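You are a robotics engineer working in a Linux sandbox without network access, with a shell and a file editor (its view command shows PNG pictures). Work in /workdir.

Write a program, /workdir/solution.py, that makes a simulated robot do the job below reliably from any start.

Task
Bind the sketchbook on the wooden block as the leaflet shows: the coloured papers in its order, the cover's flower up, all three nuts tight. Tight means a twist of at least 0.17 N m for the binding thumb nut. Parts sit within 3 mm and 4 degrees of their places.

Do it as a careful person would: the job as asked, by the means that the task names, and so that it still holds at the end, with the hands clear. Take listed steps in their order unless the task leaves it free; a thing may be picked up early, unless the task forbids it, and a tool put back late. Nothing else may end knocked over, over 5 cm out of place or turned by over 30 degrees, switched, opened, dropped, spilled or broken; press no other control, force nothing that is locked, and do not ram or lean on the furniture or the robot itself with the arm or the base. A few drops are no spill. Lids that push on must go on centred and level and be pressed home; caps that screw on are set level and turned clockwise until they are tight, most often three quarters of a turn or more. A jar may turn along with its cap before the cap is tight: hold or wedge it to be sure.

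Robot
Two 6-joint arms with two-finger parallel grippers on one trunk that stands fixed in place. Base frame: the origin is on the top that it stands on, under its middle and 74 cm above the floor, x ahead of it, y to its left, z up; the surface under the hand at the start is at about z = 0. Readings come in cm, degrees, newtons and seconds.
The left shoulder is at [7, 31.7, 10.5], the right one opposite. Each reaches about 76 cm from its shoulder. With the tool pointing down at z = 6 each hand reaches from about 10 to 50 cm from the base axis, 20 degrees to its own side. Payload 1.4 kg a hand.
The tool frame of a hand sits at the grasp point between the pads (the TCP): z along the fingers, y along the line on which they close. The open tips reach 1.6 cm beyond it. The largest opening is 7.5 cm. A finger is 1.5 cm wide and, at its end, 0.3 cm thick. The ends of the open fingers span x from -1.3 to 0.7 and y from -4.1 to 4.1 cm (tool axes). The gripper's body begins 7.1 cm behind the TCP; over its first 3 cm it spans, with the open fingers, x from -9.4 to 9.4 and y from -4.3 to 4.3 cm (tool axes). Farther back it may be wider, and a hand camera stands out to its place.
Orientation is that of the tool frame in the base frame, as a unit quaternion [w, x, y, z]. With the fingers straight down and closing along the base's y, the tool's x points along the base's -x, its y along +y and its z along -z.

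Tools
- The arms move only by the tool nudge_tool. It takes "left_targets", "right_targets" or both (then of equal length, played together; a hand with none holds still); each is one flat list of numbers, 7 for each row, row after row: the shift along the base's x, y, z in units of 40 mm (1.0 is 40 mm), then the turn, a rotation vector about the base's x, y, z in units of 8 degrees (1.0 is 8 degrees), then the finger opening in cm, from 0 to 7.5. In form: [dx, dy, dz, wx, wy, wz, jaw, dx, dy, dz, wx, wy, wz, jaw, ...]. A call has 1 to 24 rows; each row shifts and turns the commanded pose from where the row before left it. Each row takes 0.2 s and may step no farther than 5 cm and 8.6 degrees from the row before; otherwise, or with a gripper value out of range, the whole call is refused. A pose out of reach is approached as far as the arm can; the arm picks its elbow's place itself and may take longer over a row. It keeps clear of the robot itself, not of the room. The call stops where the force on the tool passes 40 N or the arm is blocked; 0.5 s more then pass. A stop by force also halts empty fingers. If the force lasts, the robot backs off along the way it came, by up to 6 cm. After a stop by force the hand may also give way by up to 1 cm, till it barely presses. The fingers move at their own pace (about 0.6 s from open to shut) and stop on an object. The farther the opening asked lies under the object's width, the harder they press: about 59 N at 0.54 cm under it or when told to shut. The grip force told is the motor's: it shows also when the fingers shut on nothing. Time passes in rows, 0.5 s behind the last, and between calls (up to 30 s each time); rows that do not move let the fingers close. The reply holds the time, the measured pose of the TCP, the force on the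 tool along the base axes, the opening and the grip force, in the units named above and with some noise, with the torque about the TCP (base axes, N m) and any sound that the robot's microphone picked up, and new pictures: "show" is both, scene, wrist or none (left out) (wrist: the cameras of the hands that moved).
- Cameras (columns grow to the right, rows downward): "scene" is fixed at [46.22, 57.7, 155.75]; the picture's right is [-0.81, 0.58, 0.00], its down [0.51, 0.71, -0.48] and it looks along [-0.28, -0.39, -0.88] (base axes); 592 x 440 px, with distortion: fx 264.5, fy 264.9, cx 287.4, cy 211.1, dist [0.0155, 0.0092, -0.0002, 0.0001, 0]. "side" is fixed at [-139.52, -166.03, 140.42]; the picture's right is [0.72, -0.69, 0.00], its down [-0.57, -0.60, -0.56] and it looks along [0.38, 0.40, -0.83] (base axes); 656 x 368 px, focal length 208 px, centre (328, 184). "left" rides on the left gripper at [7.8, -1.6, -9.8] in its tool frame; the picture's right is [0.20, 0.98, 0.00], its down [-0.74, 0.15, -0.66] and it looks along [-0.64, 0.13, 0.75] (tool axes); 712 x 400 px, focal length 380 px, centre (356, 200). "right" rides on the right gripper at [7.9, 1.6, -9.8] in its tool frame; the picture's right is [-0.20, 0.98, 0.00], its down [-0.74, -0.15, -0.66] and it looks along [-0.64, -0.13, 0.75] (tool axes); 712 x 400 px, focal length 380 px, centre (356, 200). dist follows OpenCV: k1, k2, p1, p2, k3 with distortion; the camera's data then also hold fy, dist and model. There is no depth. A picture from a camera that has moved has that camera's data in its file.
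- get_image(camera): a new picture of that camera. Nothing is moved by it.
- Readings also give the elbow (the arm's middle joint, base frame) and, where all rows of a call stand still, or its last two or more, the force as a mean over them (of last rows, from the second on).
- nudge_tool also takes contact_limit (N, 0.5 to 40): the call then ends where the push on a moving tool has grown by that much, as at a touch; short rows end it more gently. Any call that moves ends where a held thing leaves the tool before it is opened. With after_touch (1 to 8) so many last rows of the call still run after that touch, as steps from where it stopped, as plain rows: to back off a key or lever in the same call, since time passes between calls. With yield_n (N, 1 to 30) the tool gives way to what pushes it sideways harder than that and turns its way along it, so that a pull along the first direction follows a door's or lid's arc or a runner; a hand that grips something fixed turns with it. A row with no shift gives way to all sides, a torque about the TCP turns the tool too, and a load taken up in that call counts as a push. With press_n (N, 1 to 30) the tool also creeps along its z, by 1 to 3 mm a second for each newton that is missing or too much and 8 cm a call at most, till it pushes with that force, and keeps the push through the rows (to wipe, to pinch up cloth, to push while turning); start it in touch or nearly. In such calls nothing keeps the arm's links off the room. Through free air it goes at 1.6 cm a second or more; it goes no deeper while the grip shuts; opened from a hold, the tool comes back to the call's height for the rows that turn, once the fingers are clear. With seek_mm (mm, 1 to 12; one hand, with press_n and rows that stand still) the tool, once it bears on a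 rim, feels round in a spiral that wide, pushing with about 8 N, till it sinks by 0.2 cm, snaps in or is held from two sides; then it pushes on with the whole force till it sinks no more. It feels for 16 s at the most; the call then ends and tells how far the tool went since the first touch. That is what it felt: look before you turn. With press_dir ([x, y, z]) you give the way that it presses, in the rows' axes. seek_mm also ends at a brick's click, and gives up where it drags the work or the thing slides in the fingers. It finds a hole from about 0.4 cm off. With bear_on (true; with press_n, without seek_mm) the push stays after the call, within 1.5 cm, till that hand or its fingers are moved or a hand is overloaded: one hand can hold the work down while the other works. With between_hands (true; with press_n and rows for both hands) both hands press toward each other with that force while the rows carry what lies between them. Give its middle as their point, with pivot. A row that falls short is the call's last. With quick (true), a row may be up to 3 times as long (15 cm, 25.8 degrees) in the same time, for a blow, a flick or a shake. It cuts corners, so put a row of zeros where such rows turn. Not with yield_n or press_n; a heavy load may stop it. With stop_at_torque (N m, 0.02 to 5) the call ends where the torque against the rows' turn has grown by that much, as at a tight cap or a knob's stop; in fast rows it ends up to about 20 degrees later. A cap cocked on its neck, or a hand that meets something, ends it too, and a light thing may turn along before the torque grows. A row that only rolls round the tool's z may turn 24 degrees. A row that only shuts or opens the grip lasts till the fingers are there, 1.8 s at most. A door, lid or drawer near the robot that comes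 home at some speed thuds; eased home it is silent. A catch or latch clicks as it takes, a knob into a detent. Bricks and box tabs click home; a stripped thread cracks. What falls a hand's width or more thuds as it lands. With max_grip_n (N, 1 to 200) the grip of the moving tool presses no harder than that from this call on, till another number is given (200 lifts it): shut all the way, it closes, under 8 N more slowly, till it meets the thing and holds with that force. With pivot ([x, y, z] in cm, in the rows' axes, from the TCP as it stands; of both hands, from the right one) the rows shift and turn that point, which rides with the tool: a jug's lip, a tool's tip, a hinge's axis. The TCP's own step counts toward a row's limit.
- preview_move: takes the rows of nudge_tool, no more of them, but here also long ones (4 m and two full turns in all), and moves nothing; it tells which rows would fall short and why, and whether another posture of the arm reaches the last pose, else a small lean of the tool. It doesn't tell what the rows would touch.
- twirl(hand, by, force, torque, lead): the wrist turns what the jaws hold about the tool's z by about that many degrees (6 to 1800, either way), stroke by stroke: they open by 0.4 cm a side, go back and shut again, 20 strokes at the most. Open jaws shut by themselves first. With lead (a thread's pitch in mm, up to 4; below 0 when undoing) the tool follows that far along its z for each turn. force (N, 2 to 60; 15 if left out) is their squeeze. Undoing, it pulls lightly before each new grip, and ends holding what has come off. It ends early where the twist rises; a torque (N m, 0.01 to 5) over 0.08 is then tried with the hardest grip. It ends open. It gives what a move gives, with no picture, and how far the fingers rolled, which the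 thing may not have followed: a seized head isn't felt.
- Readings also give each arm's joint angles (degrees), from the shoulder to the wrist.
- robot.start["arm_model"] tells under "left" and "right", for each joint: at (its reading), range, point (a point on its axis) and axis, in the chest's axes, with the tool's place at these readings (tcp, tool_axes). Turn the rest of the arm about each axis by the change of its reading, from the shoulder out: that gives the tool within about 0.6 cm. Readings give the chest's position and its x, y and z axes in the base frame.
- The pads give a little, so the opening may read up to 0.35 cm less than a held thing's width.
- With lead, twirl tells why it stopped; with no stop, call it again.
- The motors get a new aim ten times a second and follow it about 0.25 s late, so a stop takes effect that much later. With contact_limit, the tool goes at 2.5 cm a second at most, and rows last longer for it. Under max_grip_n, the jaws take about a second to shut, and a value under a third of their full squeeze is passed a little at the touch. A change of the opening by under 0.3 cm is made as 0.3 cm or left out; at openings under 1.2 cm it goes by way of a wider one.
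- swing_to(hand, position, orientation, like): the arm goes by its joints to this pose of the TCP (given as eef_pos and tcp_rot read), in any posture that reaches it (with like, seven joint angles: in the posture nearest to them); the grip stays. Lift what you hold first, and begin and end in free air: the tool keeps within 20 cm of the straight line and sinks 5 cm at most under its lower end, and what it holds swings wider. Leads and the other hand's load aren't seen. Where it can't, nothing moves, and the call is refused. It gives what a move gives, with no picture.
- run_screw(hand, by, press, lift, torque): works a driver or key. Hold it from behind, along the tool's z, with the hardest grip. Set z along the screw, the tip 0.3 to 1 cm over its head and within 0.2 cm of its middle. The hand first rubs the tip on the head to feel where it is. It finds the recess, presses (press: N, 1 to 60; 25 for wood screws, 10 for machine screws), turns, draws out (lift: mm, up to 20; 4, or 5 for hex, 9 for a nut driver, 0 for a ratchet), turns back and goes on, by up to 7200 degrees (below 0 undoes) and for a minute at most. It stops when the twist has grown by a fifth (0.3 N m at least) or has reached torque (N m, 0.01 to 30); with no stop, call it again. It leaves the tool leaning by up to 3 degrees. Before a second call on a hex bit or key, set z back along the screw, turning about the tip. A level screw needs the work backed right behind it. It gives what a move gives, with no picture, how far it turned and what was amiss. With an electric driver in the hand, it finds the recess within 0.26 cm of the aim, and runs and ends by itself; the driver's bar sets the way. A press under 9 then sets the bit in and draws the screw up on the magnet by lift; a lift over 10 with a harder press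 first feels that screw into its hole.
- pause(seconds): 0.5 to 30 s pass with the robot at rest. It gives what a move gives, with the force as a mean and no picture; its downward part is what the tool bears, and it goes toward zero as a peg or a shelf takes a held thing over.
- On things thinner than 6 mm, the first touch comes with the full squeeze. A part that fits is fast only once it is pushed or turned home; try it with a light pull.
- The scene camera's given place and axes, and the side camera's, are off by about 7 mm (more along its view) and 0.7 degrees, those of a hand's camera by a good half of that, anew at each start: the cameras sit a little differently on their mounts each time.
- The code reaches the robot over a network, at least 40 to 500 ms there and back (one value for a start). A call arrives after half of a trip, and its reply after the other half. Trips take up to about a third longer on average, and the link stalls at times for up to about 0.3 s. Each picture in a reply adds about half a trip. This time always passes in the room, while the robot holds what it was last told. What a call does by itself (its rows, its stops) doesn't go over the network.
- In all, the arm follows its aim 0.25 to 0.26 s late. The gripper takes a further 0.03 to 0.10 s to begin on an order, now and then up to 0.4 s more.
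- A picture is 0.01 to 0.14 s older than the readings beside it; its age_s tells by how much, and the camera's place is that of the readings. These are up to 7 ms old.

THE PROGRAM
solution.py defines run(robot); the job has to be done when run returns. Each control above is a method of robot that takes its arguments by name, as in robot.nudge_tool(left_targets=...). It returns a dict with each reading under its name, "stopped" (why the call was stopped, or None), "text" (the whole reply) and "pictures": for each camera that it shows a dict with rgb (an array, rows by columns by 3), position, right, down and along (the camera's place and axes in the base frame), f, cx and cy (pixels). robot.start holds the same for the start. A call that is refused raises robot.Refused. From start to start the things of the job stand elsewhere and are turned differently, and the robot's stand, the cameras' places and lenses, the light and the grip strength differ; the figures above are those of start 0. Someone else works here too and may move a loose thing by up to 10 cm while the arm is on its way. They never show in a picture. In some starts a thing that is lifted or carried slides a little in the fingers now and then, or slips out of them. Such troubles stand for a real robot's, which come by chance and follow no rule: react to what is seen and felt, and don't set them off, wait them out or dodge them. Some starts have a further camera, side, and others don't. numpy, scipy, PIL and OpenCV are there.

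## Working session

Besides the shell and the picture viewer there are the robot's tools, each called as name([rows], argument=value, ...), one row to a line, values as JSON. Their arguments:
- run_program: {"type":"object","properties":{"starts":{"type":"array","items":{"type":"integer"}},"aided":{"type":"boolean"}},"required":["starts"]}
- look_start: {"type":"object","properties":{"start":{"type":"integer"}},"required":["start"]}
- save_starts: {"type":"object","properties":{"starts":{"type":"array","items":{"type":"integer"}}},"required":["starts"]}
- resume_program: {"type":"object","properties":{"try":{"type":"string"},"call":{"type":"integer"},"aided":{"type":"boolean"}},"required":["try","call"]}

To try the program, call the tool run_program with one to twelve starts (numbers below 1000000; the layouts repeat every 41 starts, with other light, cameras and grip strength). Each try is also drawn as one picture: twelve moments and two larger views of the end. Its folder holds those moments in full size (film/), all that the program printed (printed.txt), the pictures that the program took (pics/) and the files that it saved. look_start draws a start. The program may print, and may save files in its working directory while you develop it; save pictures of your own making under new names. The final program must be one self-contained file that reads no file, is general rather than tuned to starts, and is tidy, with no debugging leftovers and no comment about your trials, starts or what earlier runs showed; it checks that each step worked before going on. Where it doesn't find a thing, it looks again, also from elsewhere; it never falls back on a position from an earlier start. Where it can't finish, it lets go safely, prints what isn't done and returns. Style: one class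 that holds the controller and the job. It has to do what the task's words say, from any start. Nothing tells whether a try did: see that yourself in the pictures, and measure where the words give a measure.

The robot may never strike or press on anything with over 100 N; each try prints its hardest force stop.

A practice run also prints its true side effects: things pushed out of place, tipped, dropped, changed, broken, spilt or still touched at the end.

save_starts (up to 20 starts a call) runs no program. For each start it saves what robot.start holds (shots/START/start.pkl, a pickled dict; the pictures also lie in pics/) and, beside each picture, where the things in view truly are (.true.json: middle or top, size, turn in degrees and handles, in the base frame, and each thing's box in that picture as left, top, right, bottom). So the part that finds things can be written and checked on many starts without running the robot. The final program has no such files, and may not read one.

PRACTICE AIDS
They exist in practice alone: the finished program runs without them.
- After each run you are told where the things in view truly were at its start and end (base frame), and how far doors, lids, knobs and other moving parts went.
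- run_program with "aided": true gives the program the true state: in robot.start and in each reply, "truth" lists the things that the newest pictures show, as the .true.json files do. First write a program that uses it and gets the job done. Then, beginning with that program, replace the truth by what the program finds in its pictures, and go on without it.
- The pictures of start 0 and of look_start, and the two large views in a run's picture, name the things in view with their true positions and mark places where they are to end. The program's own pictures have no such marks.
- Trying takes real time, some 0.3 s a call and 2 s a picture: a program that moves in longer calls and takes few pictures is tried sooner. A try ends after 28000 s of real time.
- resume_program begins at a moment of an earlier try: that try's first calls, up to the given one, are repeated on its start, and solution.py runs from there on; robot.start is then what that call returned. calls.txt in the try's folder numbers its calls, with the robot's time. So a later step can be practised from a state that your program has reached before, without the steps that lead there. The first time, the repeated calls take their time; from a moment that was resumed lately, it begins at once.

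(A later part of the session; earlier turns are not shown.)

```bash
cd /workdir; cat src/c_world.py src/d_control.py
```

```text
# The hands, in their tool frames.

FINGER_EDGES = np.array([[[0.60, 0.25, 1.50], [0.58, 0.64, -0.60]], [[0.60, 0.69, -1.12], [0.60, 1.78, -3.72]],
                         [[-0.65, -0.04, 1.39], [-4.65, 0.19, -3.02]], [[0.46, 0.01, 1.57], [0.51, 0.20, 1.61]]])
FINGER_SECTIONS = np.array([[1.6, -0.65, 0.62, 0.25], [-0.8, -2.6, 0.62, 0.68], [-4.8, -6.4, 0.7, 2.3],
                            [-6.5, -9.0, 1.1, 2.5]])  # z, x from, x to, thickness
FINGERTIP = 1.6
WIDEST = 7.5


def finger_edges(opening):
    return [stroke(*((edge + [0, opening / 2, 0]) * [1, side, 1])) for side in (-1, 1) for edge in FINGER_EDGES]


def hand_hulls(opening):
    """Convex pieces that together cover the hand in its own camera."""
    hulls = [np.array([(x, y, z) for x in (-3, 1.1) for y in (-4.6, 4.6) for z in (-6.3, -8)])]
    for side in (-1, 1):
        for pair in zip(FINGER_SECTIONS, FINGER_SECTIONS[1:]):
            hulls.append(np.array([(x, side * (opening / 2 + y), z)
                                   for z, back, front, thick in pair for x in (back, front) for y in (0, thick)]))
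    return hulls


def hand_balls(hand, opening):
    """Balls (centre, radius) that stand for the hand in clearance checks."""
    balls = [(*MOUNT[hand][:3, 3] * t + [0, 0, -10.6 + 9.79 * t], radius)
             for t, radius in ((0.3, 1), (0.5, 1), (0.7, 1), (1, 2))]
    balls += [(x, y, -8.7, 1.7) for x in (-7.8, -5.4, -3, -0.6) for y in (-2.8, 0, 2.8)]
    balls += [(-4.41, 0, -12, 3.2), (-4.41, 0, -16, 4)]
    for z in (1.45, 0.7, 0, -0.8, -1.7, -2.7, -3.8, -5, -6.2):
        back, front, thick = (np.interp(-z, -FINGER_SECTIONS[:, 0], FINGER_SECTIONS[:, k]) for k in (1, 2, 3))
        for x in np.linspace(back + thick / 2, front - thick / 2, int((front - back) / 1.5) + 2):
            balls += [(x, side * (opening + thick) / 2, z, thick / 2) for side in (-1, 1)]
    return np.array(balls)


def shape_balls(shape):
    balls = []
    for kind, pose, size in shape:
        if kind in ("box", "rod"):
            grid = np.meshgrid(*[np.linspace(-half, half, int(half) + 1) if half >= 1 else [0] for half in size])
            balls += [(*point, max(size.min(), 0.3)) for point in carry(pose, np.stack(grid, -1).reshape(-1, 3))]
    return np.array(balls)


ARM_BALLS = ([(1, (0, 0, z), 4.5) for z in (0, 7, 14, 20, 26.4)]
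             + [(2, (-6, 0, z), 3.5) for z in (5, 10, 15, 20)] + [(3, (0, 0, z), 3.8) for z in (0, 4)])


# The binding kit. Holes and posts lie along y. A part's origin is its middle; the bar's is on top of its plate.

BOARD_TOP, BLOCK_TOP = 0.9, 5.9
PITCH = 5.2
POSTS = (0, -PITCH, PITCH)
HOLE_RADIUS = 0.35
GROOVE_X = 2.7
BAR_THICK, POST_TOP = 0.4, 4.7
SHEET_WIDTH, SHEET_LENGTH, SHEET_HOLES = 11.8, 14.8, 4.8
STRIP_THICK = 0.5
NUTS = ("nut 1", "nut 2", "nut 3")
NUT_RADIUS, NUT_HEIGHT = 1.15, 1.2
RACK_Y, RACK_X = 25.5, (-7.2, -3.2, 0.8, 4.8)
STRIP_REST = shift(-15.5, -27, 2.15)
SLOTS = {"blue paper": (0, -1), "back cover": (1, -1), "brown paper": (2, -1), "yellow paper": (3, -1),
         "front cover": (0, 1), "green paper": (1, 1), "white paper": (2, 1), "pink paper": (3, 1)}
ORDER = ("back cover", "white paper", "yellow paper", "pink paper", "blue paper", "green paper", "brown paper",
         "front cover")


def thickness(sheet):
    return 0.3 if "cover" in sheet else 0.5


STACK_TOP = BLOCK_TOP + sum(map(thickness, ORDER))


def slot_pose(place, side):
    """A sheet upright in the rack, holes down."""
    return axes((0, 0, -1), (0, -side, 0), (-side, 0, 0),
                (RACK_X[place], side * RACK_Y, BOARD_TOP + SHEET_WIDTH / 2))


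def sheet_shape(thick):
    return [box((0, 0, 0), (SHEET_WIDTH, SHEET_LENGTH, thick))]


def holes(x, thick):
    return [ring((x, y, thick / 2), HOLE_RADIUS) for y in POSTS]


def board_shape():
    shape = [box((-6, 0, BOARD_TOP / 2), (30, 80, BOARD_TOP))]
    for side in (-1, 1):
        shape += [box((-4.85, side * 6.8, 1.4), (0.6, 2.8, 1)), box((0, side * 9.5, 1.4), (3.2, 0.9, 1)),
                  box((-15.5, -27 + side * 2.75, 1.4), (5, 1, 1))]
        faces = sorted(RACK_X[place] + a * (thickness(name) / 2 + 0.1)
                       for name, (place, rack) in SLOTS.items() if rack == side for a in (-1, 1))
        ends = np.reshape([faces[0] - 1.25, *faces, faces[-1] + 1.25], (-1, 2))
        shape += [box(((a + b) / 2, side * RACK_Y + y, 2.4), (b - a, 1.5, 3)) for a, b in ends for y in (-2.7, 2.7)]
    return shape


GROOVE_CORNERS = [np.array([GROOVE_X + a * 0.88, b * 7.08, BLOCK_TOP]) for a, b in ((1, 1), (1, -1), (-1, -1), (-1, 1))]
BLOCK = [box((0, 0, 3.4), (9, 18, 5))] + [stroke(GROOVE_CORNERS[k - 1], GROOVE_CORNERS[k]) for k in range(4)]
BAR = ([box((0, 0, -0.16), (1.58, 13.92, 0.32))] + [rod((0, y, 2.275), 0.3, 4.55) for y in POSTS]
       + [ring((0, y, POST_TOP), 0.2) for y in POSTS])
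STRIP = [box((0, 0, 0), (2.2, SHEET_LENGTH, STRIP_THICK))] + holes(0, STRIP_THICK)
NUT = [rod((0, 0, 0.16), NUT_RADIUS, 0.88), ring((0, 0, NUT_HEIGHT / 2), 0.3)]
SEAT = shift(GROOVE_X, 0, BLOCK_TOP - 0.02)
FINISHED = [box((GROOVE_X - SHEET_HOLES, 0, 8), (SHEET_WIDTH, SHEET_LENGTH, 4))] + placed(SEAT, BAR)

# Where loose parts may lie.

def floor_spots(step):
    """A grid of places on the board and on the table round it."""
    x, y = (part.ravel() for part in np.meshgrid(np.arange(-32, 13, step), np.arange(-45, 48, step)))
    return np.c_[x, y, BOARD_TOP * ((np.abs(x + 6) < 15) & (np.abs(y) < 40))]


def resting_ways(name):
    """Pairs of the poses in which a part can rest and the places at which it can do so."""
    if name == "bar":
        return [([turn(z=yaw) @ shift(0, 0, BAR_THICK) for yaw in range(0, 180, 6)], floor_spots(0.7)),
                ([turn(z=yaw) @ shift(-2, 0, 0.8) @ turn(y=96) for yaw in range(0, 360, 6)], floor_spots(0.7))]
    if name == "strip":
        return [([np.eye(4)], STRIP_REST[None, :3, 3]),
                ([turn(z=yaw) @ shift(0, 0, STRIP_THICK / 2) for yaw in range(0, 180, 6)], floor_spots(0.7))]
    ways = [([shift(0, 0, NUT_HEIGHT / 2)], floor_spots(0.25))]
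    for yaw, out, half in ((0, 15, 40), (90, 40, 15), (180, 15, 40), (270, 40, 15)):
        x, y = (part.ravel() for part in np.meshgrid(out + np.arange(0.5, 1.3, 0.25), np.arange(-half, half, 0.25)))
        ways.append(([turn(z=yaw) @ shift(0, 0, height) @ turn(y=tilt) for height, tilt in ((0.85, 27), (1.1, 53))],
                     carry(shift(-6, 0, 0) @ turn(z=yaw), np.c_[x, y, 0 * x])))
    return ways


# The table, the space behind and beside the board, and the leaflet's stand.
KEEP_OUT = [box((0, 0, -10), (300, 300, 20)), box((6, -62, 4), (44, 40, 8)), box((30, 0, 10), (20, 120, 20))] + placed(
    shift(10.5, 0, 0) @ turn(y=19), [box((5, 0, 14), (10, 46, 30))])


# Postures and grasps.

SURVEY = {LEFT: ([20, 0, 82, 85, -40, -90], [45, 0, 82, 85, -40, -90], [70, 0, 82, 85, -40, -90],
                 [100, 20, 70, 85, -50, -85], [90, -20, 110, 80, -35, -65], [80, -5, 80, 85, -20, -65],
                 [-5, 0, 82, 85, -40, -90], [-30, 10, 70, 80, -20, -95], [-30, -20, 102, 80, 0, -30],
                 [-20, -20, 102, 85, 40, 90], [15, 10, 72, 85, 40, 90], [30, -20, 102, 75, 0, 30]),
          RIGHT: ([60, 25, 50, 85, 40, 90], [45, 15, 67, 85, 40, 90], [60, 20, 62, 70, 0, 0],
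                  [70, 20, 62, 85, -40, -90])}
PARKED = {LEFT: [60, -15, 92, 75, 0, 0], RIGHT: [25, -25, 120, 15, 0, 90]}
APPROACH = 5.5
SHEET_OPENING = 2.6
ALONG_SHEET = axes((0, 1, 0), (0, 0, 1), (1, 0, 0))
LEFT_GRASP = shift(-4.3, 5.8, 0) @ turn(z=-35) @ ALONG_SHEET
RIGHT_GRASP = shift(-5.0, -4.5, 0) @ turn(z=22) @ ALONG_SHEET
SHEET_VIEW = shift(-7, -5, 10) @ turn(z=45) @ ALONG_SHEET
HANDOVER = shift(-2, -16, 24) @ turn(z=30) @ turn(y=20)
WATCH = shift(1, 0, 38) @ turn(z=232) @ turn(x=172) @ turn(y=-15)




def pinch(height, lean, yaw=0, along=0):
    """A grasp from above with the fingertips at this height in the part, leaning about their closing line."""
    return shift(0, along, height) @ turn(z=yaw) @ DOWN @ turn(y=-lean) @ shift(0, 0, -FINGERTIP)


# Per loose part: jaw opening, width and force of the grip, half its width and the depth of its underside, how far
# it may lean when it is put down, and (cost, turn of the part, grasp) for fitting it and for only moving it.
NUT_GRASP = pinch(-0.3, 8)
NUT_TURN = 75
NUT_TORQUE = 0.25
SPARE_PLACES = [(x, y) for x in (-17, -14) for y in range(-9, 25, 3)]
LOOSE = {
    "bar": SimpleNamespace(
        opening=2.6, width=0.6, force=200, half=0.8, under=BAR_THICK, leans=(0, -6, 6, -12, 12),
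        fitting=[(abs(yaw) / 40 + abs(lean - 5) / 20, flip, pinch(1.8, lean, yaw))
                 for flip in (0, 180) for yaw in range(-60, 61, 20) for lean in range(-15, 36, 10)],
        moving=[(abs(lean) / 40 + back, flip, pinch(0.9, lean) @ shift(0, 0, -back))
                for flip in (0, 180) for lean in range(-60, 61, 5) for back in (0, 0.15, 0.3)]),
    "strip": SimpleNamespace(
        opening=3.8, width=2.2, force=200, half=1.1, under=STRIP_THICK / 2, leans=(0,), moving=[],
        fitting=[(abs(lean - 10) / 20 + 9 * (height + 0.15), flip, pinch(height, lean, -90 * side, -1.3 * side))
                 for flip in (0, 180) for side in (-1, 1) for lean in (-10, 0, 10, 20) for height in (-0.15, -0.05)]),
    "nut": SimpleNamespace(
        opening=4.2, width=2.4, force=25, half=NUT_RADIUS, under=NUT_HEIGHT / 2, leans=(0, -10, 10, -20, 20, -30, 30),
        fitting=[(abs(flip) / 200 + abs(lean - 8) / 8, flip, pinch(-0.3, lean))
                 for flip in range(-180, 180, 15) for lean in (0, 8, 16)],
        moving=[(abs(flip) / 200 + abs(lean) / 20 + 3 * back, flip, pinch(-0.3, lean) @ shift(0, 0, -back))
                for flip in range(-180, 180, 15) for lean in range(-60, 61, 10) for back in (0, 0.3)])}
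LOOSE.update({name: LOOSE["nut"] for name in NUTS})
class Binder:
    """Drives both arms by sight and does the job."""

    class Failed(Exception):
        """A step could not be done."""

    class Lost(Failed):
        """A part has left the hand."""

    def __init__(self, robot):
        self.robot = robot
        self.state = robot.start
        self.opening = {hand: WIDEST for hand in FOOT}
        # Per arm: its foot in the work frame, joint offsets, joint give per N m, and its camera's mount.
        self.prior = {hand: np.r_[np.add(FOOT[hand], (-38, -36, 0)), np.zeros(9), 0, 0.03, 0.03, 0.7, 0.6, 0.6,
                                  np.zeros(6)] for hand in FOOT}
        self.doubt = {hand: np.r_[5, 5, 0.7, np.array([1.2, 1.2, 3]) * DEG, 0.01, 1.5, 1.5, 4, 3, 3,
                                  0.01, 0.15, 0.15, 0.6, 0.6, 0.8, 0.25, 0.25, 0.5, [0.3 * DEG] * 3] for hand in FOOT}
        self.model = {hand: self.prior[hand].copy() for hand in FOOT}
        self.covariance = {hand: np.diag(self.doubt[hand] ** 2) for hand in FOOT}
        self.trim = {hand: np.eye(4) for hand in FOOT}
        self.sightings = {hand: [] for hand in FOOT}
        self.mounts = {hand: [] for hand in FOOT}
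        self.shapes = {"board": board_shape(), "block": BLOCK, "bar": BAR, "strip": STRIP}
        self.shapes.update({name: NUT for name in NUTS})
        self.poses = {"board": np.eye(4), "block": np.eye(4), "strip": STRIP_REST}
        for name, slot in SLOTS.items():
            self.shapes[name] = sheet_shape(thickness(name))
            self.poses[name] = slot_pose(*slot)
        self.held = {}
        self.held_width = {}
        self.last_seen = {}
        self.random = np.random.default_rng(0)

    # Where the arms are.

    def reading(self, hand):
        """The TCP's pose as the motors tell it, from the arm's foot."""
        w, x, y, z = self.state[hand + "_tcp_rot"]
        return motion(np.r_[np.subtract(self.state[hand + "_eef_pos"], FOOT[hand]),
                            Rotation.from_quat([x, y, z, w]).as_rotvec()])

    @staticmethod
    def picture_pose(picture):
        return axes(picture["right"], picture["down"], picture["along"], picture["position"])

    def joints(self, hand):
        return joints_for(self.reading(hand))

    @staticmethod
    def true_links(model, joints):
        return motion(model[:6]) @ link_frames(joints + model[6:12] + model[12:18] * gravity_torques(joints))

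    def true_camera(self, hand, model, joints):
        return self.true_links(model, joints)[..., 6, :, :] @ MOUNT[hand] @ motion(model[18:])

    def tool(self, hand):
        """The TCP's true pose in the work frame."""
        return self.trim[hand] @ self.true_links(self.model[hand], self.joints(hand))[6]

    def solve(self, hand, pose):
        """The joint readings at which the TCP truly has this pose."""
        model = self.model[hand]
        true = joints_for(inverse(self.trim[hand] @ motion(model[:6])) @ pose)
        if np.isnan(true).any():
            return true
        rough = true - model[6:12] - model[12:18] * gravity_torques(true)
        return true - model[6:12] - model[12:18] * gravity_torques(rough)

    def calibrate(self, hand):
        """Refits the arm's model to all its sightings of the board and of its own fingers."""
        joints, cameras, weights = (np.array(part) for part in zip(*self.sightings[hand]))

        def misses(model):
            errors = (weights @ gap(self.true_camera(hand, model, joints), cameras)[..., None])[..., 0]
            errors /= (1 + (errors ** 2).sum(1, keepdims=True) / 20) ** 0.25
            return np.concatenate([errors.ravel(), (model - self.prior[hand]) / self.doubt[hand]]
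                                  + [weight @ (model[18:] - mount) for mount, weight in self.mounts[hand]])

        result = least_squares(misses, self.model[hand], x_scale=self.doubt[hand], max_nfev=8)
        self.model[hand] = result.x
        self.covariance[hand] = inverse(result.jac.T @ result.jac)

    # What is where.

    def pose_of(self, name):
        for hand, (held, in_hand) in self.held.items():
            if held == name:
                return self.tool(hand) @ in_hand
        return self.poses[name]

    def scene(self, without=()):
        names = list(self.poses) + [name for name, _ in self.held.values()]
        return [part for name in dict.fromkeys(names) if name not in without
                for part in placed(self.pose_of(name), self.shapes[name])]

    def balls(self, hand, joints, opening, load):
        """Centres and radii of the balls that cover an arm, its hand and a load, for rows of joint angles."""
        links = self.trim[hand] @ self.true_links(self.model[hand], joints)
        on_hand = hand_balls(hand, opening)
        if load:
            on_hand = np.vstack([on_hand, shape_balls(placed(load[1], self.shapes[load[0]]))])
        centres = [carry(links[:, link], [place]) for link, place, _ in ARM_BALLS]
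        return (np.concatenate(centres + [carry(links[:, 6], on_hand[:, :3])], 1),
                np.r_[[radius for _, _, radius in ARM_BALLS], on_hand[:, 3]])

    def clearance(self, hand, joints, opening=None, load=None, without=(), extra=()):
        """For rows of joint angles, the least distance of the arm from the things and from the other arm."""
        other = RIGHT if hand == LEFT else LEFT
        centres, radii = self.balls(hand, joints, self.opening[hand] if opening is None else opening, load)
        things = self.scene(tuple(without) + ((load[0],) if load else ())) + KEEP_OUT + list(extra)
        theirs, their_radii = self.balls(other, self.joints(other)[None], self.opening[other], None)
        points = centres.reshape(-1, 3)
        apart = np.minimum(distances(things, points), (cdist(points, theirs[0]) - their_radii).min(1))
        return (apart.reshape(len(joints), -1) - radii).min(1)

    # Looking.

    def snap(self, hand):
        """A view from a hand's camera, placed by the arm's model."""
        picture = self.robot.get_image(camera=hand)["pictures"][hand]
        read = shift(*-np.array(FOOT[hand])) @ self.picture_pose(picture) @ inverse(MOUNT[hand])
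        view = SimpleNamespace(
            hand=hand, joints=joints_for(read), rgb=picture["rgb"], focal=picture["f"], distances=None,
            centre=np.array([picture["cx"], picture["cy"]]) - 0.5, opening=self.state[hand + "_width"],
            image=cv2.GaussianBlur(picture["rgb"].astype(np.float32), (0, 0), 0.6))
        view.camera = self.trim[hand] @ self.true_camera(hand, self.model[hand], view.joints)
        self.mask_hands(view)
        return view

    def mask_hands(self, view):
        hand, other = view.hand, RIGHT if view.hand == LEFT else LEFT
        covered = np.zeros(view.rgb.shape[:2], np.uint8)
        into = inverse(MOUNT[hand] @ motion(self.model[hand][18:]))
        for hull in hand_hulls(view.opening):
            cv2.fillConvexPoly(covered, cv2.convexHull(np.int32(pixels(view, carry(into, hull)))), 1)
        centres, radii = self.balls(other, self.joints(other)[None], self.opening[other], None)
        for centre, radius in zip(carry(inverse(view.camera), centres[0]), radii):
            if centre[2] > max(radius, 0.5 * norm(centre)):
                size = (radius + 0.5) * view.focal * norm(centre) / centre[2] ** 2
                cv2.circle(covered, tuple(int(k) for k in pixels(view, centre)), int(size), 1, -1)
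        covered[[0, -1]] = covered[:, [0, -1]] = 1
        view.free = 1 - cv2.dilate(covered, np.ones((7, 7), np.uint8))
        view.distances = None

    def sight_fingers(self, view):
        """Finds the camera's mount from the outline of the open fingers."""
        mount = MOUNT[view.hand]
        own = SimpleNamespace(**{**vars(view), "camera": mount, "distances": None,
                                 "free": np.pad(np.ones_like(view.free)[5:-5, 5:-5], 5)})
        fit = fit_pose([own], finger_edges(view.opening), np.eye(4), np.r_[0.4, 0.3, 0.45, [0.3 * DEG] * 3],
                       pivot=mount[:3, 3], step=0.15, tries=3000)
        if fit.share > 0.88:
            to_camera = np.kron(np.eye(2), mount[:3, :3].T)
            weight = self.weight(to_camera @ fit.information @ to_camera.T, spread(0.03, 0.05))
            self.mounts[view.hand].append((gap(np.eye(4), inverse(mount) @ inverse(fit.pose) @ mount), weight))
            self.model[view.hand][18:] = np.median([seen for seen, _ in self.mounts[view.hand]], 0)
            self.mask_hands(view)

    @staticmethod
    def weight(information, floor):
        """Whitening matrix of a fit's pose, with allowance for model errors."""
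        covariance = 9 * inverse(information + np.diag(spread(20, 50) ** -2)) + np.diag(floor ** 2)
        return inverse(np.linalg.cholesky(covariance))

    def locate(self, view):
        """Finds the view's camera from the edges of the board and its things, and learns from it."""
        hand, model = view.hand, self.model[view.hand]
        camera = self.true_camera(hand, model, view.joints)
        nudged = [self.true_camera(hand, model + step, view.joints) for step in np.diag(self.doubt[hand] * 1e-3)]
        slopes = gap(camera, np.array(nudged)).T / (self.doubt[hand] * 1e-3)
        doubt = 1.5 * slopes @ self.covariance[hand] @ slopes.T + np.diag(spread(0.12, 0.25) ** 2)
        carried = [name for name, _ in self.held.values()]
        fixed = self.scene(carried)
        in_front = [part for name in carried for part in placed(self.pose_of(name), self.shapes[name])]
        view.camera = camera
        vague = np.sqrt(np.trace(doubt[:3, :3]) + 900 * np.trace(doubt[3:, 3:]))
        for widen, tries in ((1, 0), (3, 4000))[int(vague > 0.5):] if vague < 1.5 else ((1, 40000),):
            fit = fit_pose([view], fixed, np.eye(4), widen * doubt, in_front, camera[:3, 3], 0.5, tries,
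                           (12, 8, 5, 3, 2) if tries else (6, 4, 3, 2))
            view.located = fit.share > (0.6 if vague < 1.5 else 0.72) and fit.matched > 60
            if view.located:
                view.camera = inverse(fit.pose) @ camera
                kept = [seen for seen in self.sightings[hand] if np.abs(seen[0] - view.joints).max() > 3]
                weight = self.weight(fit.information, spread(0.07, 0.15))
                self.sightings[hand] = kept + [(view.joints, view.camera, weight)]
                self.calibrate(hand)
                break
        self.trim[hand] = view.camera @ inverse(self.true_camera(hand, self.model[hand], view.joints))
        return fit

    def look(self, hand):
        view = self.snap(hand)
        if len(self.mounts[hand]) < 4 and view.opening > WIDEST - 0.2:
            self.sight_fingers(view)
        self.locate(view)
        return view

    def sight(self, views, name, doubt, shape=None, expected=None, tries=0, step=0.25):
        """Fits one thing's pose near where it is expected."""
        return fit_pose(views, shape or self.shapes[name], self.pose_of(name) if expected is None else expected,
                        doubt, self.scene([name]), step=step, tries=tries)

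    # Moving.

    def play(self, hand, steps, **options):
        """Sends rows of shifts and turns; tells whether all of them ran."""
        for first in range(0, len(steps), 24):
            rows = [np.r_[step[:3] / 4, step[3:] / DEG / 8, self.opening[hand]] for step in steps[first:first + 24]]
            self.state = self.robot.nudge_tool(**{hand + "_targets": np.concatenate(rows).tolist()}, **options)
            if hand in self.held and self.state[hand + "_width"] < self.held_width[hand] / 2:
                raise self.lose(hand)
            if self.state["stopped"]:
                if not {"contact_limit", "stop_at_torque"} & set(options):
                    raise self.Failed("the %s arm was stopped: %s" % (hand, self.state["stopped"]))
                return False
        return True

    def step(self, hand, change, pace=1.5, **options):
        """Moves by a shift and a rotation vector, at pace cm a row."""
        count = int(max(norm(change[:3]) / pace, norm(change[3:]) / DEG / min(4 * pace, 7))) + 1
        return self.play(hand, [change / count] * count, **options)

    def way_to(self, hand, pose):
        joints = self.solve(hand, pose)
        if np.isnan(joints).any():
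            raise self.Failed("a pose is out of reach")
        return gap(self.reading(hand), link_frames(joints)[6])

    def line(self, hand, pose, pace=1.5, within=0.12, corrections=3, **options):
        """Goes straight to a pose, then makes up for the sag until it is within so many cm."""
        if not self.step(hand, self.way_to(hand, pose), pace, **options):
            return False
        for _ in range(corrections):
            rest = self.way_to(hand, pose)
            if norm(rest[:3]) < within and norm(rest[3:]) < 3.5 * within * DEG:
                break
            self.step(hand, rest, pace)
        return True

    def route(self, hand, goal, margin=2.0):
        """Corners of a clear path in joint space."""
        start, load = self.joints(hand), self.held.get(hand)
        ends = self.clearance(hand, np.array([start, goal]), load=load) - 0.25

        def clear(a, b):
            count = int(np.abs(b - a).max() / 2.5) + 2
            along = self.random.permutation(np.linspace(a, b, count))
            for joints in np.array_split(along, count // 6 + 1):
                away = np.abs(joints[:, None] - [start, goal]).max(-1)
                if (self.clearance(hand, joints, load=load) < np.minimum(margin, (ends + away / 12).min(1))).any():
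                    return False
            return True

        if clear(start, goal):
            return [start, goal]
        reached = {0: [start], 1: [goal]}
        for attempt in range(300):
            margin = min(margin, 3 - attempt / 120)
            middle = start + (goal - start) * self.random.uniform(0, 1) + [0, -10, -5, 0, 0, 0]
            via = np.clip(middle + self.random.normal(0, 8 + attempt / 8, 6), LOWEST + 5, HIGHEST - 5)
            if self.clearance(hand, via[None], load=load)[0] < margin:
                continue
            sides = [side for side in reached if clear(reached[side][0], via)]
            if len(sides) == 2:
                return [start, via, goal]
            for side in sides:
                for other in reached[1 - side][1:][-3:]:
                    if clear(via, other):
                        return [start, other, via, goal] if side else [start, via, other, goal]
                reached[side].append(via)
        raise self.Failed("no clear way for the %s arm" % hand)

    def swing(self, hand, goal, pace=3.5):
        """Goes round everything to these joint angles."""
        self.trim[hand] = np.eye(4)
        corners, steps = self.route(hand, np.array(goal, float)), []
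        for a, b in zip(corners, corners[1:]):
            fine = link_frames(np.linspace(a, b, 21))[:, 6]
            moves = gap(fine[:-1], fine[1:])
            count = int(20 * max(norm(moves[:, :3], axis=1).max() / pace,
                                 norm(moves[:, 3:], axis=1).max() / DEG / (2 * pace))) + 1
            tools = link_frames(np.linspace(a, b, count + 1))[:, 6]
            steps += list(gap(tools[:-1], tools[1:]))
        self.play(hand, steps)

    def through(self, hand, poses, pace=1.5, **options):
        """Goes through these poses in one go, starting from the first, where the hand is taken to be."""
        joints = np.array([self.solve(hand, pose) for pose in poses])
        if np.isnan(joints).any():
            raise self.Failed("a pose is out of reach")
        readings, steps = link_frames(joints)[:, 6], []
        for change in gap(readings[:-1], readings[1:]):
            count = int(max(norm(change[:3]) / pace, norm(change[3:]) / DEG / 8.3)) + 1
            steps += [change / count] * count
        return self.play(hand, steps, **options)

    def back_off(self, hand, by, pace=1.5):
        self.step(hand, np.r_[-by * self.tool(hand)[:3, 2], 0, 0, 0], pace)

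    def lift(self, hand, by, pace=0.8, **options):
        return self.step(hand, np.array([0, 0, by, 0, 0, 0.0]), pace, **options)

    def travel(self, hand, pose, pace=3.5, within=0.3):
        """Goes round everything to this pose."""
        self.trim[hand] = np.eye(4)
        goal = self.solve(hand, pose)
        if joint_room(goal) < 0:
            raise self.Failed("a pose is out of reach")
        self.swing(hand, goal, pace)
        rest = self.way_to(hand, pose)
        if norm(rest[:3]) > within or norm(rest[3:]) > 3.5 * within * DEG:
            self.line(hand, pose, within=within)

    def jaws(self, hand, opening, **options):
        """Sets the opening and gives the one that was reached."""
        self.opening[hand] = opening
        self.play(hand, [np.zeros(6)] * 2, **options)
        return self.state[hand + "_width"]
```

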